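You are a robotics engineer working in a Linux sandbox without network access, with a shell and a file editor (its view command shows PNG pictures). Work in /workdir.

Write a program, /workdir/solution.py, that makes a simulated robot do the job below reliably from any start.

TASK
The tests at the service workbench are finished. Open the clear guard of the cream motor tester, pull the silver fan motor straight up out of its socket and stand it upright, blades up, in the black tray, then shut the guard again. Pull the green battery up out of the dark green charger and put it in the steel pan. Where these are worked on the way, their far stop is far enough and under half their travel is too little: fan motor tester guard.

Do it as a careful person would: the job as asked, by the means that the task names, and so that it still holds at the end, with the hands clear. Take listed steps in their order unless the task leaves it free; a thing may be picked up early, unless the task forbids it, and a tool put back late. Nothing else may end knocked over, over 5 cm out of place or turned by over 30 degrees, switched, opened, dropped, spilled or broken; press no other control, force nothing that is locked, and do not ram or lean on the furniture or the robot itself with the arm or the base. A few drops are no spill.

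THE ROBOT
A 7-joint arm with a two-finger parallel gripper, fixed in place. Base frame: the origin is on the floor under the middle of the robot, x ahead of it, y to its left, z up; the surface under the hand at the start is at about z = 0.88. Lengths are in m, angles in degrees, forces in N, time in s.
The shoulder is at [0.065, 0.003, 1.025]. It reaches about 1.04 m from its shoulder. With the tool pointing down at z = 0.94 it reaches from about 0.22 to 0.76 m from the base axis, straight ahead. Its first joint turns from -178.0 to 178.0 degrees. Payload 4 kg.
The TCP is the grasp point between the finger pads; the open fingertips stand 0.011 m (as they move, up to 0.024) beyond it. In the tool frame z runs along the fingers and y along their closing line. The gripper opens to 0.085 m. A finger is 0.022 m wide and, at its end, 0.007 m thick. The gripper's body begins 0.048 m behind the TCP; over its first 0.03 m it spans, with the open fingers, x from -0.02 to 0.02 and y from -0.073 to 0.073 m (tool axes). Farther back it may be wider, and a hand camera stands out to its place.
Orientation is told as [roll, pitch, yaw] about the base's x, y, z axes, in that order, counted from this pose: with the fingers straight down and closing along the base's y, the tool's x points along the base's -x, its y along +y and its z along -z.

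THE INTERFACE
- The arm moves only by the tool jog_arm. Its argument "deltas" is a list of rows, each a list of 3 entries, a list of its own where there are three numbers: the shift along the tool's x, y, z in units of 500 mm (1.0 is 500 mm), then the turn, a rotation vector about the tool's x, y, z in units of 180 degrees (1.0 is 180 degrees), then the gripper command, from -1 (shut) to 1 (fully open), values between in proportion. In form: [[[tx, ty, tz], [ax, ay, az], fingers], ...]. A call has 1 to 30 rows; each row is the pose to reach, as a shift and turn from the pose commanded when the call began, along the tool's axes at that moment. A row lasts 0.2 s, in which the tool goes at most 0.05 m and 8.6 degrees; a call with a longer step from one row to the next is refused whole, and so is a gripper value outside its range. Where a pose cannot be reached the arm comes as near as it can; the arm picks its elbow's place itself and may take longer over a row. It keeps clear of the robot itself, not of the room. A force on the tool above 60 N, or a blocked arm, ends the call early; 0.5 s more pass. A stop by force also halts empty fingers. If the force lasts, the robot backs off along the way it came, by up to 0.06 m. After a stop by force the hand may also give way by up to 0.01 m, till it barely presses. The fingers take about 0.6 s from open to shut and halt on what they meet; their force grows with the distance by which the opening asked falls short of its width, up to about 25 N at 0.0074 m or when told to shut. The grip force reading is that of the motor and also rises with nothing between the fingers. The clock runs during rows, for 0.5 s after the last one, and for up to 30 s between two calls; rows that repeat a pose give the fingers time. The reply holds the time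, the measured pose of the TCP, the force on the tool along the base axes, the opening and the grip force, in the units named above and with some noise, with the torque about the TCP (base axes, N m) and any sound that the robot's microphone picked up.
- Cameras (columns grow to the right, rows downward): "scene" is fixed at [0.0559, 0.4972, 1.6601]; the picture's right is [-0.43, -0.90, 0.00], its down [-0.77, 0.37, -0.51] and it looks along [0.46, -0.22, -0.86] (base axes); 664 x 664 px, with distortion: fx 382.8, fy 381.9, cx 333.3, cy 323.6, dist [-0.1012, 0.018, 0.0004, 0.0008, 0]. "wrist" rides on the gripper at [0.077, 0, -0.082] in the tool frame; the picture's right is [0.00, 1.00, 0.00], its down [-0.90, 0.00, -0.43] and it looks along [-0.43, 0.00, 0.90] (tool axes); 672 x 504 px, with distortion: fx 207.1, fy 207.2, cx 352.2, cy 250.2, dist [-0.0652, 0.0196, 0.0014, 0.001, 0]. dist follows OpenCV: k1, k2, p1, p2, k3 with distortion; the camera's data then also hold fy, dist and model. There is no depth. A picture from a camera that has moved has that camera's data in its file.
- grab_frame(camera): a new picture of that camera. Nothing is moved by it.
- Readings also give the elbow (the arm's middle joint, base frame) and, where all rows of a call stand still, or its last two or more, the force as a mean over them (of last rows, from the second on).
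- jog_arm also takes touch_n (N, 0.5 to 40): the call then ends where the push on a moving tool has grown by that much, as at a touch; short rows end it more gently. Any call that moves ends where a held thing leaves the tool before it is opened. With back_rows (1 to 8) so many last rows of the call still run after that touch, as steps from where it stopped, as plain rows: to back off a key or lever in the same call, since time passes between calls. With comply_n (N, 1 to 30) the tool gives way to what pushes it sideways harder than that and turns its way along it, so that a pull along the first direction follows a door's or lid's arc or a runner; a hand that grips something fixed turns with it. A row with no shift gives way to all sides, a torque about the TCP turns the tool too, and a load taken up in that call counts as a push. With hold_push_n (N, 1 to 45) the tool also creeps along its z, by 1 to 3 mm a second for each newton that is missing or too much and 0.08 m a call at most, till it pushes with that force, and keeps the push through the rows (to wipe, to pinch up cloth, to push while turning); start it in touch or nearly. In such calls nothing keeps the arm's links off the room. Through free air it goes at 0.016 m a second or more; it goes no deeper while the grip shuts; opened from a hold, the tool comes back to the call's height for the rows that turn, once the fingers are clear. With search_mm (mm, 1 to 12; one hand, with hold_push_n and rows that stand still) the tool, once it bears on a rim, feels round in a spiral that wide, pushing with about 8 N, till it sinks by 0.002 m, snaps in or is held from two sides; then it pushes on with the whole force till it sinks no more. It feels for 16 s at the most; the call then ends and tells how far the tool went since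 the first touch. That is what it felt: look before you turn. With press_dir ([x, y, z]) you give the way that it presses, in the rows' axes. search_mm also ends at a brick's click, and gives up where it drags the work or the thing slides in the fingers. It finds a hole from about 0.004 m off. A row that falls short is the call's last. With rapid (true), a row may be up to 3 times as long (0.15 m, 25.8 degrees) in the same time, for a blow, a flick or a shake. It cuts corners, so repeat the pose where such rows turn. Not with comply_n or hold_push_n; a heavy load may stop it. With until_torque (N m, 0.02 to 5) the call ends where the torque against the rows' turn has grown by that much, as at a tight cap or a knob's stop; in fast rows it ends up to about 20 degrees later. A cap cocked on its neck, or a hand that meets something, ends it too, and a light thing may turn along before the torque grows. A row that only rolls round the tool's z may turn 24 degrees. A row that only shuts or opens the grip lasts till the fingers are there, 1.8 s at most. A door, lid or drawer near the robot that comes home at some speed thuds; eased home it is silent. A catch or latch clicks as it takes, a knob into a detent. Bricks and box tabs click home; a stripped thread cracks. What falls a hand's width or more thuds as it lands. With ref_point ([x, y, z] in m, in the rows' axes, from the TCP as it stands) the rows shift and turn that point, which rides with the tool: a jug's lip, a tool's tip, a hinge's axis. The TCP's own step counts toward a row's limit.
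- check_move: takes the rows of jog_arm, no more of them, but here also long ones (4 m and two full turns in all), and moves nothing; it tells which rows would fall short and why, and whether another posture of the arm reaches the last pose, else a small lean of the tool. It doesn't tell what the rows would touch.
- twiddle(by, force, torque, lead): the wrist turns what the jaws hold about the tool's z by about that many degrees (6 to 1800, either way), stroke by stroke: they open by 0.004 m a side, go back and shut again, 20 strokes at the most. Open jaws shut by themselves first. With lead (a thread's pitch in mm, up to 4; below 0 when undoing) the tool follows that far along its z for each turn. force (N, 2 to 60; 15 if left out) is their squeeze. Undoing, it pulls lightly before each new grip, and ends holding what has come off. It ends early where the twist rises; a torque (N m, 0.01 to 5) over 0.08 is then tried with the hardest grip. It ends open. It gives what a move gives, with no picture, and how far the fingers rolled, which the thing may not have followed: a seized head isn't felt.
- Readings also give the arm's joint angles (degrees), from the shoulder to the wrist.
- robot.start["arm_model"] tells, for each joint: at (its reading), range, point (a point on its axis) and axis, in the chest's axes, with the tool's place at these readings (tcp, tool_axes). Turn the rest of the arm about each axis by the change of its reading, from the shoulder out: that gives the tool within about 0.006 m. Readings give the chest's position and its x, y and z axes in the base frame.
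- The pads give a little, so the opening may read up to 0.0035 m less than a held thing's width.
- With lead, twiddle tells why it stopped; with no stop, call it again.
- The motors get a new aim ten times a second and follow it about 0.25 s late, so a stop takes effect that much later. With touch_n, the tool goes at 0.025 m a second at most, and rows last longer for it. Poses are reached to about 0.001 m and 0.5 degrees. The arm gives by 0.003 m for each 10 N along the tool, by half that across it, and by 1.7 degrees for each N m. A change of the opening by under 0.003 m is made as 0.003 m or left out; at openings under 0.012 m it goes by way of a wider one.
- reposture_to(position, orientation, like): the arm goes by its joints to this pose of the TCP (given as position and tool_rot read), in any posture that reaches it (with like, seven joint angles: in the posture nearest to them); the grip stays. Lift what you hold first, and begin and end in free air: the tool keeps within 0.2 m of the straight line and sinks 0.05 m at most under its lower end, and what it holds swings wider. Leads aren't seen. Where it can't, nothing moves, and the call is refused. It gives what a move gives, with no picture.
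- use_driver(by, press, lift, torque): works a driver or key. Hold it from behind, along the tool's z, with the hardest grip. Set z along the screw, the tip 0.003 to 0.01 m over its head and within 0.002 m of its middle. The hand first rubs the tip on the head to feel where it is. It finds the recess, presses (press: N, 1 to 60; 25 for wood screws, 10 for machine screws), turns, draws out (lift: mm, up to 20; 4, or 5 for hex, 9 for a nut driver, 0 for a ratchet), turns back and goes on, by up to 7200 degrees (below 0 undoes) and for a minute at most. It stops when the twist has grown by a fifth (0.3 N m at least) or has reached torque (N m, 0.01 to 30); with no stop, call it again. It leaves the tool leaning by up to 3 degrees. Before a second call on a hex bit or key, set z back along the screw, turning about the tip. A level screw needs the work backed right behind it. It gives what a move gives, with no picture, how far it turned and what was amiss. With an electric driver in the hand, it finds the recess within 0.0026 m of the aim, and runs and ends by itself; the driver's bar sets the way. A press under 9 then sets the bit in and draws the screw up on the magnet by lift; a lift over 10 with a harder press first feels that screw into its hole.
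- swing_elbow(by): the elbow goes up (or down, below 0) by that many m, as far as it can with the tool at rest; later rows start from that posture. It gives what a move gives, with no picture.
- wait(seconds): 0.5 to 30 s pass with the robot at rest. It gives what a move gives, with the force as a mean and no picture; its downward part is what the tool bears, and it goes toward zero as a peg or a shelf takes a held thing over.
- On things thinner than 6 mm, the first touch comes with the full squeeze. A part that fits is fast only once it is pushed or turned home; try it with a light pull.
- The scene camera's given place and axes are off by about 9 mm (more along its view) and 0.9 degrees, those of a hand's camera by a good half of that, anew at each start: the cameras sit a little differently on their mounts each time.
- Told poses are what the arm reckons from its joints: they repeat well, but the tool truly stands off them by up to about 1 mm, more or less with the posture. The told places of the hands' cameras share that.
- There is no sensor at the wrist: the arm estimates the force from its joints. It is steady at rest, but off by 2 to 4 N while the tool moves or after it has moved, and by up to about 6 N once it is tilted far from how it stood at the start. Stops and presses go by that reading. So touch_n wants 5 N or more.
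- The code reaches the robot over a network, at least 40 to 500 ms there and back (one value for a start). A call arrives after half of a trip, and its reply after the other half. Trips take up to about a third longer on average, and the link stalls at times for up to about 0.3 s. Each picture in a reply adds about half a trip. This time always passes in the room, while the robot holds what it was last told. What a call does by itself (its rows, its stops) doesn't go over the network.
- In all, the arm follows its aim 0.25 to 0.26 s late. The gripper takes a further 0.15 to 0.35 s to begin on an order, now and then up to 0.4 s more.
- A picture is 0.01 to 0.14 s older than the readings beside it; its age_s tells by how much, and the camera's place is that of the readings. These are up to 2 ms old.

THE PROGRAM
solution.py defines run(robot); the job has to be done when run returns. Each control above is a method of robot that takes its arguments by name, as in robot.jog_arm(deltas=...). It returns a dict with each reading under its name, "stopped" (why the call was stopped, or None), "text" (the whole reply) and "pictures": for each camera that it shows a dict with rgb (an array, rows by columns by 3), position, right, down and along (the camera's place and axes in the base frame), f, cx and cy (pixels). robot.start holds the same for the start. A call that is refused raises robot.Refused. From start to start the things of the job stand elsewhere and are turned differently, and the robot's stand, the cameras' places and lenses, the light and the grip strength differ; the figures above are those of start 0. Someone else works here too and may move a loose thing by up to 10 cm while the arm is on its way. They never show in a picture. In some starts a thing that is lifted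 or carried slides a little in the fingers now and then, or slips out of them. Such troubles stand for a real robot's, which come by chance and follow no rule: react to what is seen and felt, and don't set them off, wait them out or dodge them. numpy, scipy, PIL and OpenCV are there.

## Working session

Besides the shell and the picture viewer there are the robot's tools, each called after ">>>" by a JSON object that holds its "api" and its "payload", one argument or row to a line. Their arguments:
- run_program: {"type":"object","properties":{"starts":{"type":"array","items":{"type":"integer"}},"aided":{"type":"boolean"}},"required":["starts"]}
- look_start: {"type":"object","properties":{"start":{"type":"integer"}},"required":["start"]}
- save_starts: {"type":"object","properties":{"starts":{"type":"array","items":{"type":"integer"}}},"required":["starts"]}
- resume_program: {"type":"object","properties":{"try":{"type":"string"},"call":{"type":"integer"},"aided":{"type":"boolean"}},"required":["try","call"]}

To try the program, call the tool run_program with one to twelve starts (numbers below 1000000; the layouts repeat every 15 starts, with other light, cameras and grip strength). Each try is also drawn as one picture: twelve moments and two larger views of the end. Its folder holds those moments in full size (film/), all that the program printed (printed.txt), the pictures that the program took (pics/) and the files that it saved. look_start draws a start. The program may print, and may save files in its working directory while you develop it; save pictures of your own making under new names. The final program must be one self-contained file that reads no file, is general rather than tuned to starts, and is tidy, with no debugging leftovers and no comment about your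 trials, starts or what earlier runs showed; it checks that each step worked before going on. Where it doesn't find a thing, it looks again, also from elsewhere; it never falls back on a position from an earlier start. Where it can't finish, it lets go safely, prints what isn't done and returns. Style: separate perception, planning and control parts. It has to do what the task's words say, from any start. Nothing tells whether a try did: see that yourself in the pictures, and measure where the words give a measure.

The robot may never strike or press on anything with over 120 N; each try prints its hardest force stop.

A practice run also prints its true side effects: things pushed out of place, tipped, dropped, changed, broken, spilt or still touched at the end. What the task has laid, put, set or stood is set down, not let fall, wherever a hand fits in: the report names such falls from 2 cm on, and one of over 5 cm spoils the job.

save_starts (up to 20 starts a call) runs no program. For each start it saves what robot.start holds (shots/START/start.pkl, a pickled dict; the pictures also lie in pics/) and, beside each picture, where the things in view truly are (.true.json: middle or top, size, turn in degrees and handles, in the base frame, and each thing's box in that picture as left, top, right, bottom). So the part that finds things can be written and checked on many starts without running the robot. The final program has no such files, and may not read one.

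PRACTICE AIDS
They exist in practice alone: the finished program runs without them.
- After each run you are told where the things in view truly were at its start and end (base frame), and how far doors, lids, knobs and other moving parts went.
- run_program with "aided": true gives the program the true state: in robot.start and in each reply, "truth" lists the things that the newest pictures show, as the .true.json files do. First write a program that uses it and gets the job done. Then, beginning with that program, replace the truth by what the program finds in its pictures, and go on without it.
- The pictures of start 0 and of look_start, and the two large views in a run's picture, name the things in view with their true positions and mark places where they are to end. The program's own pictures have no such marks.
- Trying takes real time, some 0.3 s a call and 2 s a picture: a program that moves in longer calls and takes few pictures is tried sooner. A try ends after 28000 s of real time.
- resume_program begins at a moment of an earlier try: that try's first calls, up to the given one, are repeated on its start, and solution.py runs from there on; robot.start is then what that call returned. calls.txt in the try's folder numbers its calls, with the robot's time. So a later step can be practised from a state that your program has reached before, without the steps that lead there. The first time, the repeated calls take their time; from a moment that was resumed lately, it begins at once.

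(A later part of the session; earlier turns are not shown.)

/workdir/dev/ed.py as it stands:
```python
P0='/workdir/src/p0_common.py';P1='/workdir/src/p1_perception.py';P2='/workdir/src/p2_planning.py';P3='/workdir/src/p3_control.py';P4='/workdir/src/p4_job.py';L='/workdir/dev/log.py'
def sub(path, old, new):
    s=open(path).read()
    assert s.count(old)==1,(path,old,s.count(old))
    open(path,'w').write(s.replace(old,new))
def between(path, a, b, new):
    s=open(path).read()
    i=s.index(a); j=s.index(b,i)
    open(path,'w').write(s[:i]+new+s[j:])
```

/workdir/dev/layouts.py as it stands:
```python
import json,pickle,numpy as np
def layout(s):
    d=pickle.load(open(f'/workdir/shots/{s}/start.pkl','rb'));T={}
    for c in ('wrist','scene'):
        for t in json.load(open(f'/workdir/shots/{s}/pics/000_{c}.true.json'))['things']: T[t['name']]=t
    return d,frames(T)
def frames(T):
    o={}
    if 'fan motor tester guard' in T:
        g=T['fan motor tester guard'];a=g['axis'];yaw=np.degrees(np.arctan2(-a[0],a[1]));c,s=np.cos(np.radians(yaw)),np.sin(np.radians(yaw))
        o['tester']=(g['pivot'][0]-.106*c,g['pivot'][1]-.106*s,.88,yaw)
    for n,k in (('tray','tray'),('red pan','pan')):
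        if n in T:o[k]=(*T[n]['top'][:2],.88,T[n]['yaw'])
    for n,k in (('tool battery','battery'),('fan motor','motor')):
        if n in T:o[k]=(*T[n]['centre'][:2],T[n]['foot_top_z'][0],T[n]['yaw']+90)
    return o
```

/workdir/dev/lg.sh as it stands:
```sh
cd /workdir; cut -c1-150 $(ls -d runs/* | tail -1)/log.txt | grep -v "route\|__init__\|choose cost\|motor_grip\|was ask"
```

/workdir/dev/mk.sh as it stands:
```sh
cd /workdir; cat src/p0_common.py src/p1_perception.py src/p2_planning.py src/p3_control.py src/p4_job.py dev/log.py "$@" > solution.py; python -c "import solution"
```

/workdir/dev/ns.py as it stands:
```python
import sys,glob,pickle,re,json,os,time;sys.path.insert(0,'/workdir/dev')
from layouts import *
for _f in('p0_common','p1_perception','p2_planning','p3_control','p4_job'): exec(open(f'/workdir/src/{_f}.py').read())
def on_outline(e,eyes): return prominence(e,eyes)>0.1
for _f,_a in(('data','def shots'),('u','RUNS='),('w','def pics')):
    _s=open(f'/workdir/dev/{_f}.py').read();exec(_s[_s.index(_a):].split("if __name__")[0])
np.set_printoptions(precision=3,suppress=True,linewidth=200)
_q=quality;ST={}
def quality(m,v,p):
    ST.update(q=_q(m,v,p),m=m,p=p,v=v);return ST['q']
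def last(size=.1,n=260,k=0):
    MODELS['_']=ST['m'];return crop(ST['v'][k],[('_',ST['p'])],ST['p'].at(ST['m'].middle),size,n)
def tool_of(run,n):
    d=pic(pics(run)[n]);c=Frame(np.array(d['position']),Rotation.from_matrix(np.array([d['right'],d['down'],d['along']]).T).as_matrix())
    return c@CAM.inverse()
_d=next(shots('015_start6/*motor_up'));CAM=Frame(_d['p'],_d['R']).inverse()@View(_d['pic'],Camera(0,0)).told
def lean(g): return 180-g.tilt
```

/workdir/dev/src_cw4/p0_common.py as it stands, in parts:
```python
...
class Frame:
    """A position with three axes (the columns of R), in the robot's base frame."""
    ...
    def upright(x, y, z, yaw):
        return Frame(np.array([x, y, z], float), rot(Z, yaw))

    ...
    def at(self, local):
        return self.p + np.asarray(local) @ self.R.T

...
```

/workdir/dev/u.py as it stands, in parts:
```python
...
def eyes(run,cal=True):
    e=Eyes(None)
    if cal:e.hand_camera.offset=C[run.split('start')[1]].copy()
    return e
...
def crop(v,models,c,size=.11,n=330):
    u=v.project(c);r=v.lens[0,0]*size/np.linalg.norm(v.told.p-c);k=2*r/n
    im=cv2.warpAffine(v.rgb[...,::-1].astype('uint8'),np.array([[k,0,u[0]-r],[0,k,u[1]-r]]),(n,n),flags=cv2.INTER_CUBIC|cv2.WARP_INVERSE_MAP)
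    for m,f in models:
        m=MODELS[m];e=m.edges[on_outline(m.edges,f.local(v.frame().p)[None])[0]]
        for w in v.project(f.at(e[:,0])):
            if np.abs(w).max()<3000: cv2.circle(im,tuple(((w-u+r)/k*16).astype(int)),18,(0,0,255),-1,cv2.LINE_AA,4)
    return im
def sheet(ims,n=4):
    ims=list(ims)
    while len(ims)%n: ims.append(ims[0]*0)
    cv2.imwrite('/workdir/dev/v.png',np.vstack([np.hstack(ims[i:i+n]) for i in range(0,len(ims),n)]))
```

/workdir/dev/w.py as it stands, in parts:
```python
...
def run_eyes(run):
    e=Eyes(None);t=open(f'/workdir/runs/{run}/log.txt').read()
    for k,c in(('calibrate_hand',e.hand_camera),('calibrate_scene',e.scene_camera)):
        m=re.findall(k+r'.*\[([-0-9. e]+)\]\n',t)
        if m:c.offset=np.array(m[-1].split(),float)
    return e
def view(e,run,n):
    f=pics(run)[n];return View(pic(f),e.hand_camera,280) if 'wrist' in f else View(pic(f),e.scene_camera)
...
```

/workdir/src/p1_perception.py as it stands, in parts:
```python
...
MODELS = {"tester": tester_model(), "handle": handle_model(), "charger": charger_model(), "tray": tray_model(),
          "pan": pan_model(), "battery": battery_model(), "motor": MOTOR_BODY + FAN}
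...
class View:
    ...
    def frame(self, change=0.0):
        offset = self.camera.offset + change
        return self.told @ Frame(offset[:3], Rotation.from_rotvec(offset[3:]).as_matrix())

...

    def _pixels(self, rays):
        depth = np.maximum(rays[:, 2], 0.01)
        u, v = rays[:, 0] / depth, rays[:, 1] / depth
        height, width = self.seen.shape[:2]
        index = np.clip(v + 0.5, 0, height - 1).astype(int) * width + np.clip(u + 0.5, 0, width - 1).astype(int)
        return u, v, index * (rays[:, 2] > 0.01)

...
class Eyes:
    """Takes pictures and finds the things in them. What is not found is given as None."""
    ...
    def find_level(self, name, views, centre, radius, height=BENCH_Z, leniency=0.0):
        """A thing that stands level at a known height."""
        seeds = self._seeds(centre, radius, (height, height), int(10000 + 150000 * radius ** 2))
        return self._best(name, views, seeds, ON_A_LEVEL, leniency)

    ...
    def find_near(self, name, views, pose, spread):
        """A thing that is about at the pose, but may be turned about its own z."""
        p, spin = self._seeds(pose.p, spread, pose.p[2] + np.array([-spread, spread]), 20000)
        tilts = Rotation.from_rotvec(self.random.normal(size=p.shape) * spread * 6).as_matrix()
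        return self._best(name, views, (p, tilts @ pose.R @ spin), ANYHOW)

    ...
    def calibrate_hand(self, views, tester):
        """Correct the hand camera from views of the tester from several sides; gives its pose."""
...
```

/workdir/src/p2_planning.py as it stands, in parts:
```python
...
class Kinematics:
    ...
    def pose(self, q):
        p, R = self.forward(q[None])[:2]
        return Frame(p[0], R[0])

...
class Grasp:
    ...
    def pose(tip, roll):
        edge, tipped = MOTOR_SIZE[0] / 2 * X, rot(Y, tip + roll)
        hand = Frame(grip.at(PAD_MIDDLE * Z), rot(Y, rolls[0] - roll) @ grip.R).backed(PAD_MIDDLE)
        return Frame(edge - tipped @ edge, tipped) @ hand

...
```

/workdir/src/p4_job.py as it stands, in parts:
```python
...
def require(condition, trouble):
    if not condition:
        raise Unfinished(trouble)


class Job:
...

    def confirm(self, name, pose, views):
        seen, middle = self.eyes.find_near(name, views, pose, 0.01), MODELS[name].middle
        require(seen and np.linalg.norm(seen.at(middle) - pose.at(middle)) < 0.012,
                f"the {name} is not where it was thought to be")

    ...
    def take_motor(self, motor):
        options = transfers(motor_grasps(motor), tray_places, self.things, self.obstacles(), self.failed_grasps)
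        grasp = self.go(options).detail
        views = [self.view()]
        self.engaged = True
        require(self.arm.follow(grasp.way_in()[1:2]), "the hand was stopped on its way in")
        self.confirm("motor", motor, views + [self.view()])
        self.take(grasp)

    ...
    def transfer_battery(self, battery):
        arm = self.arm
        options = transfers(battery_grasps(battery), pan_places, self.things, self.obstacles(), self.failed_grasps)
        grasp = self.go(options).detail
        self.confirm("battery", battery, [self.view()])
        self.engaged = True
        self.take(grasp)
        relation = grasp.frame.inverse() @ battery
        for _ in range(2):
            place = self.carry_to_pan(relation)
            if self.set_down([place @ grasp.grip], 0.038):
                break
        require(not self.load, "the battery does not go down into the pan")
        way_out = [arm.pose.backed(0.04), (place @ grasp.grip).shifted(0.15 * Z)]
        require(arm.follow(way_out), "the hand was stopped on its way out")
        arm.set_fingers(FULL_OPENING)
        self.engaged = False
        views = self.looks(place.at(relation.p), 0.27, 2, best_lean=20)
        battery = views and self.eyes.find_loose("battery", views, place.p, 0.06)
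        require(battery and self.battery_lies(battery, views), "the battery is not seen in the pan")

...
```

```bash
cd /workdir && ls runs | tail -5; sh dev/lg.sh | head -80
```

```text
028_start19
029_start19
030_start19
031_start19
032_start19
t180 find_level charger [1] [ 0.154 -0.6    0.88 ] 0.15 -> ([ 0.154 -0.6    0.88 ] y-90.1 t0.0) q0.60 pic1
t180 find_level battery [1] [ 0.104 -0.58   0.88 ] 0.1 0.9400000000000001 -> ([ 0.155 -0.599  0.94 ] y89.9 t0.0) q0.92 pic1
t188 find_level pan [1] [ 0.088 -0.301  0.88 ] 0.15 -> ([ 0.089 -0.301  0.88 ] y-159.6 t0.0) q0.83 pic2
t196 find_near battery [1] ([ 0.155 -0.599  0.94 ] y89.9 t0.0) 0.01 -> ([ 0.158 -0.602  0.94 ] y-90.4 t8.5) q0.90 pic3
t207 take Grasp -> None op 0.0479 tcp [ 0.155 -0.6    1.011]
t218 let_go -> None op 0.0851 tcp [ 0.135 -0.465  1.171]
t235 find_loose battery [3] [ 0.135 -0.51   0.93 ] 0.15 -> ([ 0.139 -0.502  0.941] y-99.2 t8.0) q0.86 pic6
t264 find_loose battery [6] [ 0.139 -0.502  0.941] 0.02 -> ([ 0.137 -0.502  0.94 ] y-99.2 t4.9) q0.73 pic9
t264 seek battery [ 0.135 -0.51   1.011] -> [2] op 0.0851 tcp [ 0.139 -0.55   1.111]
t279 find_level pan [1] [ 0.089 -0.301  0.88 ] 0.15 -> ([ 0.089 -0.301  0.88 ] y-159.6 t0.0) q0.82 pic10
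t289 find_near battery [1] ([ 0.137 -0.502  0.94 ] y-99.2 t4.9) 0.01 -> ([ 0.139 -0.501  0.937] y-101.0 t9.0) q0.80 pic11
t299   stop: stopped in row 9: the held thing left the tool; the commanded pose is  [] [ 0.137 -0.501  0.997] op 0.0035 [1.2, 0.4, -1.6]
t299 take RAISED it slipped out of the fingers
t306 let_go -> None op 0.0851 tcp [ 0.138 -0.493  1.166]
t323 find_loose battery [3] [ 0.137 -0.501  0.93 ] 0.15 -> ([ 0.138 -0.514  0.93 ] y-99.2 t13.2) q0.82 pic14
t351 find_loose battery [6] [ 0.138 -0.514  0.93 ] 0.02 -> ([ 0.136 -0.51   0.939] y-98.9 t3.5) q0.75 pic17
t351 seek battery [ 0.137 -0.501  0.997] -> [2] op 0.0851 tcp [ 0.137 -0.563  1.099]
t367 find_level pan [1] [ 0.089 -0.301  0.88 ] 0.15 -> ([ 0.089 -0.301  0.88 ] y20.4 t0.0) q0.84 pic18
t375 find_near battery [1] ([ 0.136 -0.51   0.939] y-98.9 t3.5) 0.01 -> ([ 0.14  -0.503  0.927] y-101.1 t12.5) q0.72 pic19
t375 let_go -> None op 0.0851 tcp [ 0.137 -0.499  1.109]
t392 find_loose battery [3] [ 0.136 -0.51   0.93 ] 0.15 -> ([ 0.138 -0.511  0.941] y80.2 t11.1) q0.86 pic22
t421 find_loose battery [6] [ 0.138 -0.511  0.941] 0.02 -> ([ 0.136 -0.509  0.939] y-98.8 t1.5) q0.75 pic25
t421 seek battery [ 0.136 -0.51   0.939] -> [2] op 0.0851 tcp [ 0.138 -0.56   1.11 ]
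t421 find_level pan [6] [ 0.089 -0.301  0.88 ] 0.11 -> ([ 0.089 -0.301  0.88 ] y20.4 t0.0) q0.63 pic25
t421 battery_lies ([ 0.136 -0.509  0.939] y-98.8 t1.5) [6] -> False op 0.0851 tcp [ 0.138 -0.56   1.11 ]
t438 find_level pan [1] [ 0.089 -0.301  0.88 ] 0.15 -> ([ 0.089 -0.301  0.88 ] y20.4 t0.0) q0.83 pic26
t450 find_near battery [1] ([ 0.136 -0.509  0.939] y-98.8 t1.5) 0.01 -> ([ 0.141 -0.498  0.922] y82.0 t18.1) q0.76 pic27
t450 let_go -> None op 0.0851 tcp [ 0.135 -0.504  1.11 ]
t468 find_loose battery [3] [ 0.136 -0.509  0.93 ] 0.15 -> ([ 0.138 -0.511  0.941] y-99.8 t11.4) q0.86 pic30
t497 find_loose battery [6] [ 0.138 -0.511  0.941] 0.02 -> ([ 0.136 -0.509  0.94 ] y81.0 t1.8) q0.74 pic33
t497 seek battery [ 0.136 -0.509  0.939] -> [2] op 0.0851 tcp [ 0.137 -0.56   1.11 ]
t497 find_level pan [6] [ 0.089 -0.301  0.88 ] 0.11 -> ([ 0.089 -0.301  0.88 ] y-159.6 t0.0) q0.64 pic33
t497 battery_lies ([ 0.136 -0.509  0.94 ] y81.0 t1.8) [6] -> False op 0.0851 tcp [ 0.137 -0.56   1.11 ]
t515 find_level pan [1] [ 0.089 -0.301  0.88 ] 0.15 -> ([ 0.088 -0.301  0.88 ] y20.3 t0.0) q0.83 pic34
t523 find_near battery [1] ([ 0.136 -0.509  0.94 ] y81.0 t1.8) 0.01 -> ([ 0.138 -0.51   0.94 ] y-99.8 t8.2) q0.69 pic35
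t535 take Grasp -> None op 0.0479 tcp [ 0.136 -0.509  1.011]
t546 let_go -> None op 0.0847 tcp [ 0.108 -0.363  1.18 ]
t570 find_loose battery [3] [ 0.106 -0.381  0.93 ] 0.15 -> ([ 0.107 -0.456  0.913] y-153.7 t90.3) q0.82 pic38
t596 find_loose battery [6] [ 0.107 -0.456  0.913] 0.02 -> ([ 0.108 -0.455  0.916] y99.3 t93.4) q0.73 pic41
t596 seek battery [ 0.106 -0.381  1.011] -> [2] op 0.0847 tcp [ 0.185 -0.501  1.064]
t605 find_level pan [1] [ 0.088 -0.301  0.88 ] 0.15 -> ([ 0.088 -0.301  0.88 ] y-159.6 t0.0) q0.82 pic42
t621 find_near battery [1] ([ 0.108 -0.455  0.916] y99.3 t93.4) 0.01 -> ([ 0.085 -0.458  0.887] y161.9 t80.8) q0.85 pic43
t621 let_go -> None op 0.0847 tcp [ 0.106 -0.444  1.101]
t640 find_loose battery [3] [ 0.108 -0.455  0.93 ] 0.15 -> ([ 0.107 -0.455  0.917] y-149.8 t89.6) q0.84 pic46
t669 find_loose battery [6] [ 0.107 -0.455  0.917] 0.02 -> ([ 0.107 -0.455  0.916] y-152.7 t90.4) q0.78 pic49
t669 seek battery [ 0.108 -0.455  0.916] -> [2] op 0.0847 tcp [ 0.061 -0.533  1.068]
t669 find_level pan [6] [ 0.088 -0.301  0.88 ] 0.11 -> ([ 0.089 -0.301  0.88 ] y20.4 t0.0) q0.67 pic49
t669 battery_lies ([ 0.107 -0.455  0.916] y-152.7 t90.4) [6] -> False op 0.0847 tcp [ 0.061 -0.533  1.068]
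t678 find_level pan [1] [0.1 0.  0. ] 0.8 -> ([ 0.076 -0.29   0.88 ] y-158.8 t0.0) q0.75 pic49
t687 find_level pan [1] [ 0.076 -0.29   0.88 ] 0.15 -> ([ 0.088 -0.301  0.88 ] y20.4 t0.0) q0.85 pic50
t696 find_near battery [1] ([ 0.107 -0.455  0.916] y-152.7 t90.4) 0.01 -> ([ 0.108 -0.439  0.902] y-108.1 t76.3) q0.84 pic51
t696 let_go -> None op 0.0847 tcp [ 0.112 -0.453  1.099]
t720 find_loose battery [3] [ 0.107 -0.455  0.93 ] 0.15 -> ([ 0.108 -0.457  0.918] y-91.8 t85.8) q0.85 pic54
t746 find_loose battery [6] [ 0.108 -0.457  0.918] 0.02 -> ([ 0.107 -0.455  0.916] y-98.2 t86.6) q0.76 pic57
t746 seek battery [ 0.107 -0.455  0.916] -> [2] op 0.0847 tcp [ 0.185 -0.502  1.069]
t746 find_level pan [6] [ 0.088 -0.301  0.88 ] 0.11 -> ([ 0.089 -0.301  0.88 ] y20.4 t0.0) q0.65 pic57
t746 battery_lies ([ 0.107 -0.455  0.916] y-98.2 t86.6) [6] -> False op 0.0847 tcp [ 0.185 -0.502  1.069]
t755 find_level pan [1] [ 0.088 -0.301  0.88 ] 0.15 -> ([ 0.088 -0.301  0.88 ] y20.4 t0.0) q0.82 pic58
t771 find_near battery [1] ([ 0.107 -0.455  0.916] y-98.2 t86.6) 0.01 -> ([ 0.108 -0.452  0.918] y108.2 t94.6) q0.84 pic59
t784 take Grasp -> None op 0.0500 tcp [ 0.107 -0.456  1.038]
t795 let_go -> None op 0.0847 tcp [ 0.053 -0.306  1.202]
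t815 find_loose battery [3] [ 0.088 -0.301  0.93 ] 0.15 -> ([ 0.12  -0.297  0.918] y131.6 t89.0) q0.84 pic62
t851 find_loose battery [6] [ 0.12  -0.297  0.918] 0.02 -> ([ 0.119 -0.296  0.92 ] y118.8 t89.6) q0.71 pic65
t851 seek battery [ 0.088 -0.301  1.038] -> [2] op 0.0847 tcp [ 0.056 -0.406  1.041]
t874 find_level pan [1] [ 0.088 -0.301  0.88 ] 0.15 -> ([ 0.089 -0.301  0.88 ] y-159.7 t0.0) q0.80 pic66
t883 find_near battery [1] ([ 0.119 -0.296  0.92 ] y118.8 t89.6) 0.01 -> ([ 0.117 -0.299  0.923] y67.3 t82.2) q0.70 pic67
t896 take Grasp -> None op 0.0479 tcp [ 0.119 -0.295  1.037]
t899   stop: None ['heard: thud'] [ 0.085 -0.301  1.036] op 0.0703 [1.8, 0.4, 0.7]
t907 let_go -> None op 0.0851 tcp [ 0.085 -0.3    1.206]
t935 find_loose battery [3] [ 0.085 -0.301  0.93 ] 0.15 -> ([ 0.088 -0.303  0.923] y114.8 t93.8) q0.88 pic70
t970 find_loose battery [6] [ 0.088 -0.303  0.923] 0.02 -> ([ 0.087 -0.301  0.919] y-98.1 t90.5) q0.72 pic73
t970 seek battery [ 0.085 -0.301  1.036] -> [2] op 0.0851 tcp [ 0.024 -0.412  1.045]
t970 let_go -> None op 0.0851 tcp [ 0.024 -0.412  1.045]
```

```bash
cd /workdir/dev && python - <<'E'
from ed import *
sub(P1,'''    def _pixels(self, rays):''','''    def beside_ray(self, point, aim):
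        """How far the point lies beside the line of sight to aim."""
        eye = self.frame().p
        return np.linalg.norm(np.cross(point - eye, aim - eye)) / np.linalg.norm(aim - eye)

    def _pixels(self, rays):''')
sub(P4,'''        seen, middle = self.eyes.find_near(name, views, pose, 0.01), MODELS[name].middle
        require(seen and np.linalg.norm(seen.at(middle) - pose.at(middle)) < 0.012,
''','''        """Make sure that a loose thing has not been moved since it was measured."""
        seen, middle = self.eyes.find_near(name, views, pose, 0.01), MODELS[name].middle
        require(seen and all(view.beside_ray(seen.at(middle), pose.at(middle)) < 0.012 for view in views),
''')
E
cd /workdir; sed -n 1,30p dev/ns.py >/dev/null; cat dev/u.py | head -40; cat dev/w.py
```

```text
from pt import *
RUNS=['015_start0','013_start1','017_start2','013_start3','017_start4','017_start5','013_start6','017_start7','017_start8','017_start9']
C=pickle.load(open('/workdir/dev/cams.pk','rb'));C={k.split('start')[1]:v for k,v in C.items()}
def eyes(run,cal=True):
    e=Eyes(None)
    if cal:e.hand_camera.offset=C[run.split('start')[1]].copy()
    return e
def views(e,run,*tags,row=280):
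    D=[d for t in tags for d in list(shots(f'{run}/*{t}'))[:1]];return D,[View(d['pic'],e.hand_camera,row) if d['kind']=='wrist' else View(d['pic'],e.scene_camera) for d in D]
def tilt(f): return np.degrees(np.arccos(np.clip(f.R[2,2],-1,1)))
def crop(v,models,c,size=.11,n=330):
    u=v.project(c);r=v.lens[0,0]*size/np.linalg.norm(v.told.p-c);k=2*r/n
    im=cv2.warpAffine(v.rgb[...,::-1].astype('uint8'),np.array([[k,0,u[0]-r],[0,k,u[1]-r]]),(n,n),flags=cv2.INTER_CUBIC|cv2.WARP_INVERSE_MAP)
    for m,f in models:
        m=MODELS[m];e=m.edges[on_outline(m.edges,f.local(v.frame().p)[None])[0]]
        for w in v.project(f.at(e[:,0])):
            if np.abs(w).max()<3000: cv2.circle(im,tuple(((w-u+r)/k*16).astype(int)),18,(0,0,255),-1,cv2.LINE_AA,4)
    return im
def sheet(ims,n=4):
    ims=list(ims)
    while len(ims)%n: ims.append(ims[0]*0)
    cv2.imwrite('/workdir/dev/v.png',np.vstack([np.hstack(ims[i:i+n]) for i in range(0,len(ims),n)]))
from u import *
import json,os,re
def pics(run):
    "pictures in the order taken; index 0 is unused (start), so pic n of the log is entry n"
    return [None]+[f for f in sorted(glob.glob(f'/workdir/runs/{run}/pics/*.png')) if not os.path.basename(f).startswith('000')]
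def pic(f):
    d=json.load(open(f[:-4]+'.json'));d['rgb']=cv2.imread(f)[...,::-1].copy();return d
def run_eyes(run):
    e=Eyes(None);t=open(f'/workdir/runs/{run}/log.txt').read()
    for k,c in(('calibrate_hand',e.hand_camera),('calibrate_scene',e.scene_camera)):
        m=re.findall(k+r'.*\[([-0-9. e]+)\]\n',t)
        if m:c.offset=np.array(m[-1].split(),float)
    return e
def view(e,run,n):
    f=pics(run)[n];return View(pic(f),e.hand_camera,280) if 'wrist' in f else View(pic(f),e.scene_camera)
if __name__=='__main__':
    ims=[]
    for a in sys.argv[3:]:
        run,ns=a.split(':')
        for n in ns.split(','):
            im=cv2.imread(pics(run)[int(n)]);im=im[80:584] if im.shape[0]>600 else im;im=cv2.copyMakeBorder(im,0,0,0,672-im.shape[1],0)
            im=cv2.resize(im,None,fx=float(sys.argv[2]),fy=float(sys.argv[2]),interpolation=cv2.INTER_AREA);cv2.putText(im,run+':'+n,(5,16),0,.5,(0,0,255),1);ims.append(im)
    sheet(ims,int(sys.argv[1]))
```

```bash
cd /workdir/dev && cat > c1.py <<'E'
from ns import *
run='032_start19';e=run_eyes('023_start19')
t=open(f'/workdir/runs/{run}/log.txt').read()
for m in re.finditer(r'find_near battery \[1\] \(\[([-0-9. e]+)\].*?-> \(\[([-0-9. e]+)\].* pic(\d+)',t):
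    a,b=np.array(m[1].split(),float),np.array(m[2].split(),float);v=view(e,run,int(m[3])+2)
    print(m[3],np.linalg.norm(a-b).round(3),v.beside_ray(b,a).round(4))
E
python c1.py
```

```text
3 0.004 0.0042
11 0.004 0.0019
19 0.014 0.0054
27 0.021 0.0074
35 0.002 0.0022
43 0.037 0.0149
51 0.021 0.0121
59 0.004 0.0028
67 0.005 0.003
```

```bash
cd /workdir/dev && python - <<'E'
from ed import *
sub(P4,'def confirm(self, name, pose, views):','def confirm(self, name, pose, views, leeway):')
sub(P4,'pose.at(middle)) < 0.012 for view in views),','pose.at(middle)) < leeway for view in views),')
sub(P4,'self.confirm("motor", motor, views + [self.view()])','self.confirm("motor", motor, views + [self.view()], 0.012)')
sub(P4,'self.confirm("battery", battery, [self.view()])','self.confirm("battery", battery, [self.view()], 0.02)')
E
cd /workdir; sh dev/mk.sh
```

```text
(no output)
```

>>> {"api": "run_program", "payload": {
  "starts": [20,21,22,23]
}}

```text
start 20: the program ran to its end; ended at 514 s after 221 calls; force stops 0; side effects: none; picture: runs/033_start20/film.png
truly, at the start (base frame, m): fan motor tester guard middle [0.52, 0.46, 1.0], turned to -0.0 degrees (shut 0.0, open 95.0); fan motor middle [0.525, 0.46, 0.959], turned -90.0 degrees; tray top [0.203, 0.432, 0.884], turned 102.0 degrees; tool battery middle [0.65, 0.105, 0.94], turned -90.0 degrees; red pan top [0.336, 0.167, 0.884], turned -23.0 degrees; battery charger power switch middle [0.605, -0.045, 0.921], turned to -7.0 degrees (shut -7.0, open 7.0); drip pan middle [0.336, 0.167, 0.907], turned -23.0 degrees; temperature logger middle [0.265, -0.083, 0.891], turned -87.0 degrees; fan motor tester power switch middle [0.355, 0.36, 0.936], turned to -7.0 degrees (shut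 -7.0, open 7.0); temperature logger middle [0.265, -0.143, 0.891], turned -87.0 degrees; fan motor blades middle [0.525, 0.46, 0.996], turned to 0.0 degrees (shut 0.0, open 360.0); fan motor tester test key middle [0.355, 0.42, 0.934], slid to -0.0 (shut 0.0, open 0.003); temperature logger middle [0.265, -0.203, 0.891], turned -85.0 degrees
truly, at the end (base frame, m): fan motor tester guard middle [0.52, 0.46, 1.0], turned to -0.0 degrees (shut 0.0, open 95.0); fan motor middle [0.186, 0.435, 0.913], turned -80.0 degrees; tray top [0.202, 0.431, 0.884], turned 101.0 degrees; tool battery middle [0.336, 0.168, 0.909], turned -90.0 degrees; red pan top [0.336, 0.167, 0.884], turned -23.0 degrees; fan motor tester power switch middle [0.355, 0.36, 0.936], turned to -7.0 degrees (shut -7.0, open 7.0); fan motor blades middle [0.186, 0.435, 0.95], turned to 42.2 degrees (shut 0.0, open 360.0); fan motor tester test key middle [0.355, 0.42, 0.934], slid to -0.0 (shut 0.0, open 0.003); drip pan middle [0.336, 0.167, 0.907], turned -23.0 degrees; deli tray middle [0.202, 0.431, 0.9], turned 101.0 degrees; temperature logger middle [0.265, -0.083, 0.891], turned -87.0 degrees
truly, parts that move: fan motor tester guard turns from 0 (shut) to 95 (open) degrees: -0 at the start, -0 to 95 on the way, -0 at the end; battery charger power switch turns from -7 (shut) to 7 (open) degrees: -7 at the start, -7 to -7 on the way, -7 at the end; fan motor tester power switch turns from -7 (shut) to 7 (open) degrees: -7 at the start, -7 to -7 on the way, -7 at the end; fan motor blades turns from 0 (shut) to 360 (open) degrees: 0 at the start, -38 to 42.2 on the way, 42.2 at the end; fan motor tester test key slides from 0 (shut) to 3 (open) mm: -0 at the start, -0 to -0 on the way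, -0 at the end; flaring tool screw turns from 0 (shut) to 720 (open) degrees: 0 at the start, 0 to 0 on the way, 0 at the end; flaring tool clamp turns from 0 (shut) to 110 (open) degrees: -0 at the start, -0 to -0 on the way, -0 at the end; flaring tool wing nut turns from 0 (shut) to 180 (open) degrees: 0 at the start, 0 to 0 on the way, 0 at the end
Looking again, because it slipped out of the fingers.
Looking again, because the arm was stopped while it carried it.
The job is done.

start 21: the program ran to its end; ended at 626 s after 313 calls; force stops 0; side effects: none; picture: runs/033_start21/film.png
truly, at the start (base frame, m): fan motor tester guard middle [0.622, -0.113, 1.0], turned to -0.0 degrees (shut 0.0, open 95.0); fan motor middle [0.626, -0.117, 0.959], turned -135.0 degrees; tray top [0.29, -0.137, 0.884], turned -179.0 degrees; tool battery middle [0.463, -0.456, 0.94], turned -135.0 degrees; red pan top [0.153, -0.39, 0.884], turned -72.0 degrees; fan motor tester power switch middle [0.435, -0.067, 0.936], turned to -7.0 degrees (shut -7.0, open 7.0); fan motor tester test key middle [0.477, -0.025, 0.934], slid to -0.0 (shut 0.0, open 0.003); deli tray middle [0.29, -0.137, 0.9], turned -179.0 degrees; fan motor blades middle [0.626, -0.117, 0.996], turned to 0.0 degrees (shut 0.0, open 360.0); flaring tool screw middle [0.689, 0.272, 1.023], turned to 0.0 degrees (shut 0.0, open 720.0)
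truly, at the end (base frame, m): fan motor tester guard middle [0.721, -0.212, 1.089], turned to 95.0 degrees (shut 0.0, open 95.0); fan motor middle [0.626, -0.116, 0.959], turned -135.0 degrees; tray top [0.29, -0.137, 0.884], turned -179.0 degrees; tool battery middle [0.463, -0.456, 0.94], turned -135.0 degrees; red pan top [0.153, -0.39, 0.884], turned -72.0 degrees; fan motor tester power switch middle [0.435, -0.067, 0.936], turned to -7.0 degrees (shut -7.0, open 7.0); fan motor blades middle [0.625, -0.116, 0.996], turned to -0.0 degrees (shut 0.0, open 360.0); fan motor tester test key middle [0.477, -0.025, 0.934], slid to -0.0 (shut 0.0, open 0.003); deli tray middle [0.29, -0.137, 0.9], turned -179.0 degrees
truly, parts that move: fan motor tester guard turns from 0 (shut) to 95 (open) degrees: -0 at the start, -0 to 95 on the way, 95 at the end; fan motor tester power switch turns from -7 (shut) to 7 (open) degrees: -7 at the start, -7 to -7 on the way, -7 at the end; fan motor tester test key slides from 0 (shut) to 3 (open) mm: -0 at the start, -0 to -0 on the way, -0 at the end; fan motor blades turns from 0 (shut) to 360 (open) degrees: 0 at the start, 0 to 0 on the way, -0 at the end; flaring tool screw turns from 0 (shut) to 720 (open) degrees: 0 at the start, 0 to 0 on the way, 0 at the end; battery charger power switch turns from -7 (shut) to 7 (open) degrees: -7 at the start, -7 to -7 on the way, -7 at the end; logger reader read key slides from 0 (shut) to 3 (open) mm: -0 at the start, -0 to -0 on the way, -0 at the end
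Looking again, because the hand did not get to the handle.
Looking again, because the hand did not get to the handle.
Looking again, because the hand did not get to the handle.
Looking again, because the hand did not get to the handle.
Looking again, because the hand did not get to the handle.
Looking again, because the hand did not get to the handle.
Looking again, because the hand did not get to the handle.
Looking again, because the hand did not get to the handle.
Stopped, because the guard did not get there. Not done: open the guard; stand the motor in the tray; shut the guard; put the battery in the pan.

start 22: the program ran to its end; ended at 347 s after 184 calls; force stops 0; side effects: none; picture: runs/033_start22/film.png
truly, at the start (base frame, m): fan motor tester guard middle [0.52, 0.41, 1.0], turned to -0.0 degrees (shut 0.0, open 95.0); fan motor middle [0.525, 0.41, 0.959], turned -90.0 degrees; tray top [0.21, 0.376, 0.884], turned -173.0 degrees; tool battery middle [0.65, 0.055, 0.94], turned -90.0 degrees; red pan top [0.317, 0.041, 0.884], turned 32.0 degrees; drip pan middle [0.317, 0.041, 0.907], turned 32.0 degrees; temperature logger middle [0.265, -0.139, 0.891], turned -87.0 degrees; battery charger power switch middle [0.605, -0.095, 0.921], turned to -7.0 degrees (shut -7.0, open 7.0); temperature logger middle [0.265, -0.199, 0.891], turned -87.0 degrees; fan motor tester power switch middle [0.355, 0.31, 0.936], turned to -7.0 degrees (shut -7.0, open 7.0); temperature logger middle [0.265, -0.259, 0.891], turned -85.0 degrees; fan motor tester test key middle [0.355, 0.37, 0.934], slid to -0.0 (shut 0.0, open 0.003); temperature logger middle [0.265, -0.319, 0.891], turned -92.0 degrees; fan motor blades middle [0.525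, 0.41, 0.996], turned to 0.0 degrees (shut 0.0, open 360.0)
truly, at the end (base frame, m): fan motor tester guard middle [0.52, 0.41, 1.0], turned to -0.0 degrees (shut 0.0, open 95.0); fan motor middle [0.207, 0.373, 0.913], turned 24.0 degrees; tray top [0.21, 0.377, 0.884], turned -172.0 degrees; tool battery middle [0.318, 0.041, 0.909], turned 179.0 degrees; red pan top [0.317, 0.041, 0.884], turned 32.0 degrees; drip pan middle [0.317, 0.041, 0.907], turned 32.0 degrees; temperature logger middle [0.265, -0.139, 0.891], turned -87.0 degrees; temperature logger middle [0.265, -0.199, 0.891], turned -87.0 degrees; fan motor tester power switch middle [0.355, 0.31, 0.936], turned to -7.0 degrees (shut -7.0, open 7.0); fan motor blades middle [0.207, 0.373, 0.95], turned to 16.5 degrees (shut 0.0, open 360.0); temperature logger middle [0.265, -0.259, 0.891], turned -85.0 degrees; deli tray middle [0.21, 0.377, 0.9], turned -172.0 degrees; fan motor tester test key middle [0.355, 0.37, 0.934], slid to -0.0 (shut 0.0, open 0.003); temperature logger middle [0.265, -0.319, 0.891], turned -92.0 degrees
truly, parts that move: fan motor tester guard turns from 0 (shut) to 95 (open) degrees: -0 at the start, -0 to 95 on the way, -0 at the end; battery charger power switch turns from -7 (shut) to 7 (open) degrees: -7 at the start, -7 to -7 on the way, -7 at the end; fan motor tester power switch turns from -7 (shut) to 7 (open) degrees: -7 at the start, -7 to -7 on the way, -7 at the end; fan motor tester test key slides from 0 (shut) to 3 (open) mm: -0 at the start, -0 to -0 on the way, -0 at the end; fan motor blades turns from 0 (shut) to 360 (open) degrees: 0 at the start, -7.8 to 16.6 on the way, 16.5 at the end; flaring tool screw turns from 0 (shut) to 720 (open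) degrees: 0 at the start, 0 to 0 on the way, 0 at the end; flaring tool clamp turns from 0 (shut) to 110 (open) degrees: -0 at the start, -0 to -0 on the way, -0 at the end
Looking again, because the motor had to be put down for a new grip.
Looking again, because the robot refused a move: it found no way there; nothing moved.
The job is done.

start 23: the program ran to its end; ended at 285 s after 142 calls; force stops 0; side effects: none; picture: runs/033_start23/film.png
truly, at the start (base frame, m): fan motor tester guard middle [0.52, 0.46, 1.0], turned to -0.0 degrees (shut 0.0, open 95.0); fan motor middle [0.525, 0.46, 0.959], turned -90.0 degrees; tray top [0.225, 0.467, 0.884], turned -169.0 degrees; tool battery middle [0.65, 0.105, 0.94], turned -90.0 degrees; red pan top [0.25, 0.132, 0.884], turned 80.0 degrees; battery charger power switch middle [0.605, -0.045, 0.921], turned to -7.0 degrees (shut -7.0, open 7.0); drip pan middle [0.25, 0.132, 0.907], turned 80.0 degrees; temperature logger middle [0.265, -0.072, 0.891], turned -87.0 degrees; fan motor tester power switch middle [0.355, 0.36, 0.936], turned to -7.0 degrees (shut -7.0, open 7.0); temperature logger middle [0.265, -0.132, 0.891], turned -87.0 degrees; fan motor blades middle [0.525, 0.46, 0.996], turned to 0.0 degrees (shut 0.0, open 360.0); fan motor tester test key middle [0.355, 0.42, 0.934], slid to -0.0 (shut 0.0, open 0.003); temperature logger middle [0.265, -0.192, 0.891], turned -85.0 degrees
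truly, at the end (base frame, m): fan motor tester guard middle [0.52, 0.46, 1.0], turned to -0.0 degrees (shut 0.0, open 95.0); fan motor middle [0.223, 0.457, 0.913], turned 22.0 degrees; tray top [0.225, 0.464, 0.884], turned -169.0 degrees; tool battery middle [0.249, 0.137, 0.909], turned -180.0 degrees; red pan top [0.25, 0.132, 0.884], turned 79.0 degrees; drip pan middle [0.25, 0.132, 0.907], turned 79.0 degrees; temperature logger middle [0.265, -0.072, 0.891], turned -87.0 degrees; fan motor tester power switch middle [0.355, 0.36, 0.936], turned to -7.0 degrees (shut -7.0, open 7.0); temperature logger middle [0.265, -0.132, 0.891], turned -87.0 degrees; fan motor blades middle [0.223, 0.457, 0.95], turned to 24.5 degrees (shut 0.0, open 360.0); fan motor tester test key middle [0.355, 0.42, 0.934], slid to -0.0 (shut 0.0, open 0.003); deli tray middle [0.225, 0.464, 0.9], turned -169.0 degrees; temperature logger middle [0.265, -0.192, 0.891], turned -85.0 degrees
truly, parts that move: fan motor tester guard turns from 0 (shut) to 95 (open) degrees: -0 at the start, -0 to 95 on the way, -0 at the end; battery charger power switch turns from -7 (shut) to 7 (open) degrees: -7 at the start, -7 to -7 on the way, -7 at the end; fan motor tester power switch turns from -7 (shut) to 7 (open) degrees: -7 at the start, -7 to -7 on the way, -7 at the end; fan motor blades turns from 0 (shut) to 360 (open) degrees: 0 at the start, -0.4 to 24.5 on the way, 24.5 at the end; fan motor tester test key slides from 0 (shut) to 3 (open) mm: -0 at the start, -0 to -0 on the way, -0 at the end; flaring tool screw turns from 0 (shut) to 720 (open) degrees: 0 at the start, 0 to 0 on the way, 0 at the end; flaring tool clamp turns from 0 (shut) to 110 (open) degrees: -0 at the start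, -0 to -0 on the way, -0 at the end; flaring tool wing nut turns from 0 (shut) to 180 (open) degrees: 0 at the start, 0 to 0 on the way, 0 at the end
Looking again, because the motor is not seen standing in the tray.
The job is done.
```

```bash
cd /workdir; cut -c1-190 runs/033_start21/log.txt | grep -v "route\|__init__" | head -70
```

```text
t0 find_level tester [1] [0.1 0.  0. ] 0.8 -> ([ 0.615 -0.135  0.88 ] y-45.9 t0.0) q0.51 raw([ 0.615 -0.135  0.88 ] y-45.9 t0.0) pic0
t15 find_level tester [1] [ 0.615 -0.135  0.88 ] 0.15 -> ([ 0.624 -0.117  0.88 ] y-45.1 t0.0) q0.61 pic1
t25 find_level tester [1] [ 0.624 -0.117  0.88 ] 0.05 -> ([ 0.62 -0.12  0.88] y-44.6 t0.0) q0.57 pic3
t25 find_level tester [1] [ 0.624 -0.117  0.88 ] 0.05 -> ([ 0.618 -0.126  0.88 ] y-44.8 t0.0) q0.55 raw([ 0.618 -0.126  0.88 ] y-44.8 t0.0) pic3
t25 calibrate_hand [2] ([ 0.624 -0.117  0.88 ] y-45.1 t0.0) -> ([ 0.625 -0.125  0.88 ] y-45.3 t0.0) [ 0.01  -0.005 -0.004 -0.    -0.018 -0.005]
t25 find_level charger [1] [0.1 0.  0. ] 0.8 -> ([ 0.453 -0.465  0.88 ] y-45.4 t0.0) q0.63 pic3
t30 find_level charger [1] [ 0.453 -0.465  0.88 ] 0.15 -> ([ 0.47 -0.46  0.88] y-45.3 t0.0) q0.58 pic4
t30 find_level pan [1] [0.1 0.  0. ] 0.8 -> ([ 0.145 -0.396  0.88 ] y107.3 t0.0) q0.78 pic4
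t35 find_level pan [1] [ 0.145 -0.396  0.88 ] 0.15 -> ([ 0.145 -0.388  0.88 ] y-72.5 t0.0) q0.72 pic5
t35 find_level tray [1] [0.1 0.  0. ] 0.8 -> ([ 0.284 -0.149  0.88 ] y0.9 t0.0) q0.72 pic5
t43 find_level tray [1] [ 0.284 -0.149  0.88 ] 0.15 -> ([ 0.287 -0.143  0.88 ] y-178.5 t0.0) q0.71 pic6
t55 guard_angle -> None q0.44
t61 guard_angle -> None q0.00
t69 guard_angle -> None q0.33
t76 guard_angle -> 5.5 q0.57
t84   stop: stopped in row 7: the force on the tool changed by as much as was aske [] [ 0.521 -0.02   1.028] op 0.0315 [0.9, -0.8, 0.5]
t91 let_go -> None op 0.0849 tcp [0.467 0.034 1.162]
t92 guard_angle -> None q0.46
t97 guard_angle -> None q0.00
t105 guard_angle -> None q0.37
t112 guard_angle -> 5.25 q0.57
t120 guard_angle -> None q0.44
t126 guard_angle -> None q0.00
t133 guard_angle -> None q0.37
t140 guard_angle -> 5.75 q0.56
t148   stop: stopped in row 6: the force on the tool changed by as much as was aske [] [ 0.52  -0.021  1.028] op 0.0324 [0.0, -0.2, 0.5]
t155 let_go -> None op 0.0851 tcp [0.468 0.034 1.162]
t156 guard_angle -> None q0.46
t162 guard_angle -> None q0.00
t170 guard_angle -> None q0.35
t177 guard_angle -> 5.75 q0.57
t185 guard_angle -> None q0.42
t190 guard_angle -> None q0.00
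t198 guard_angle -> None q0.36
t206 guard_angle -> 4.5 q0.57
t213   stop: stopped in row 6: the force on the tool changed by as much as was aske [] [ 0.518 -0.019  1.025] op 0.0329 [0.0, 1.0, -0.9]
t219 let_go -> None op 0.0851 tcp [0.466 0.036 1.16 ]
t221 guard_angle -> None q0.47
t225 guard_angle -> None q0.01
t233 guard_angle -> None q0.35
t240 guard_angle -> 4.25 q0.58
t249 guard_angle -> None q0.44
t256 guard_angle -> None q0.00
t264 guard_angle -> None q0.37
t271 guard_angle -> 5.0 q0.58
t279   stop: stopped in row 6: the force on the tool changed by as much as was aske [] [ 0.519 -0.019  1.026] op 0.0315 [0.1, 1.1, -0.1]
t286 let_go -> None op 0.0849 tcp [0.466 0.035 1.16 ]
t287 guard_angle -> None q0.46
t292 guard_angle -> None q0.00
t300 guard_angle -> None q0.36
t307 guard_angle -> 5.0 q0.55
t314 guard_angle -> None q0.45
t320 guard_angle -> None q0.00
t328 guard_angle -> None q0.36
t336 guard_angle -> 4.75 q0.56
t343   stop: stopped in row 6: the force on the tool changed by as much as was aske [] [ 0.519 -0.018  1.026] op 0.032 [0.9, 1.5, -0.2]
t351 let_go -> None op 0.0851 tcp [0.466 0.036 1.16 ]
t352 guard_angle -> None q0.45
t357 guard_angle -> None q0.00
t365 guard_angle -> 2.0 q0.93
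t374 guard_angle -> None q0.41
t382 guard_angle -> None q-0.01
t390 guard_angle -> None q0.37
t396 guard_angle -> 5.75 q0.57
t403   stop: stopped in row 7: the force on the tool changed by as much as was aske [] [ 0.521 -0.02   1.028] op 0.032 [0.0, 1.0, 0.4]
t410 let_go -> None op 0.0851 tcp [0.468 0.033 1.163]
t411 guard_angle -> None q0.46
t416 guard_angle -> None q0.00
t424 guard_angle -> None q0.37
t431 guard_angle -> 4.75 q0.57
```

View /workdir/runs/033_start21/film.png

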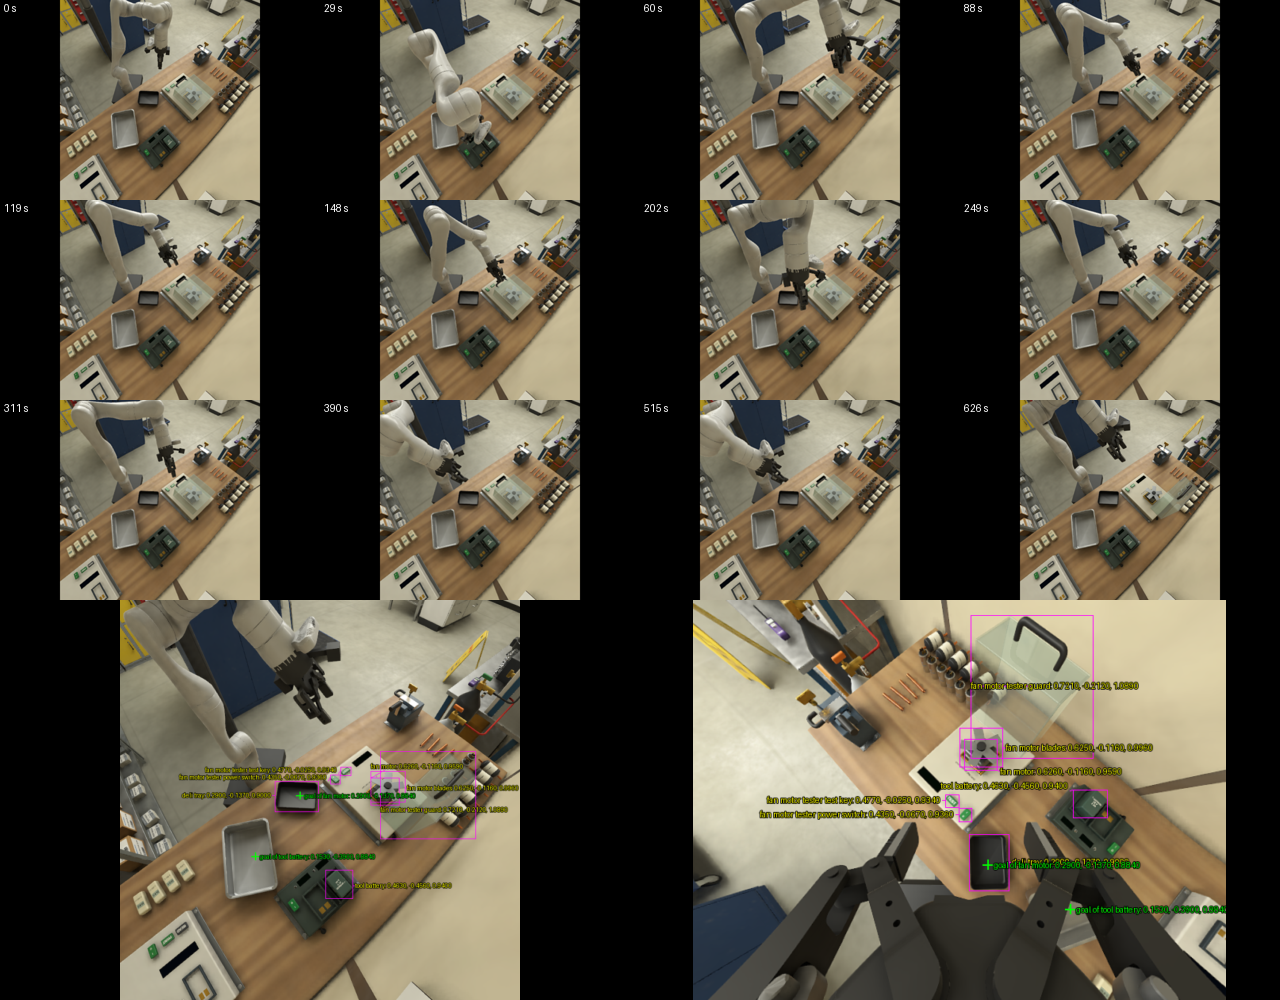

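```bash
cd /workdir/dev; cat > c2.py <<'E'
from ns import *
run='033_start21';e=Eyes(None)
V=[view(e,run,n) for n in(2,3)]
T=Frame.upright(.626,-.117,.88,-45)
ims=[]
poses=[e.find_level('tester',[v],T.p,.05,leniency=.1) for v in V]
for v,p in zip(V,poses):
    print(p.p,p.yaw,v.told.p); ims.append(crop(v,[('tester',p),('handle',p)],T.at([-.06,0,.05]),.2,520))
t=e.calibrate_hand(V,T);print(t.p,t.yaw,e.hand_camera.offset)
for v in V: ims.append(crop(v,[('tester',t),('handle',t)],T.at([-.06,0,.05]),.2,520))
sheet(ims,2)
E
python c2.py; sed -n 70,200p ../runs/033_start21/log.txt | cut -c1-150 | grep -v route | tail -22
```

```text
[ 0.62 -0.12  0.88] -44.64503819450899 [ 0.5   -0.015  1.262]
[ 0.618 -0.126  0.88 ] -44.7991940490248 [ 0.512 -0.044  1.202]
[ 0.625 -0.125  0.88 ] -45.25895212224481 [ 0.01  -0.005 -0.004 -0.001 -0.018 -0.006]
t481 guard_angle -> None q0.00
t488 guard_angle -> None q0.36
t495 guard_angle -> 4.25 q0.56
t502 guard_angle -> None q0.44
t508 guard_angle -> None q0.00
t516 guard_angle -> None q0.36
t523 guard_angle -> 5.0 q0.57
t531   stop: stopped in row 6: the force on the tool changed by as much as was aske [] [ 0.519 -0.019  1.026] op 0.0315 [1.5, -1.0, -0.3]
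t538 let_go -> None op 0.0851 tcp [0.466 0.035 1.161]
t539 guard_angle -> None q0.46
t544 guard_angle -> None q0.01
t552 guard_angle -> None q0.37
t559 guard_angle -> 5.0 q0.56
t567 guard_angle -> None q0.44
t572 guard_angle -> None q0.02
t580 guard_angle -> 2.25 q0.90
t597   stop: stopped in row 10: the force on the tool changed by as much as was ask [] [ 0.718 -0.22   1.22 ] op 0.0115 [-1.6, 5.8, -3.7]
t604 guard_angle -> None q0.27
t610 guard_angle -> None q0.54
t617 guard_angle -> None q0.50
t626 guard_angle -> 90.25 q0.59
t626 let_go -> None op 0.0851 tcp [ 0.391 -0.09   1.317]
```

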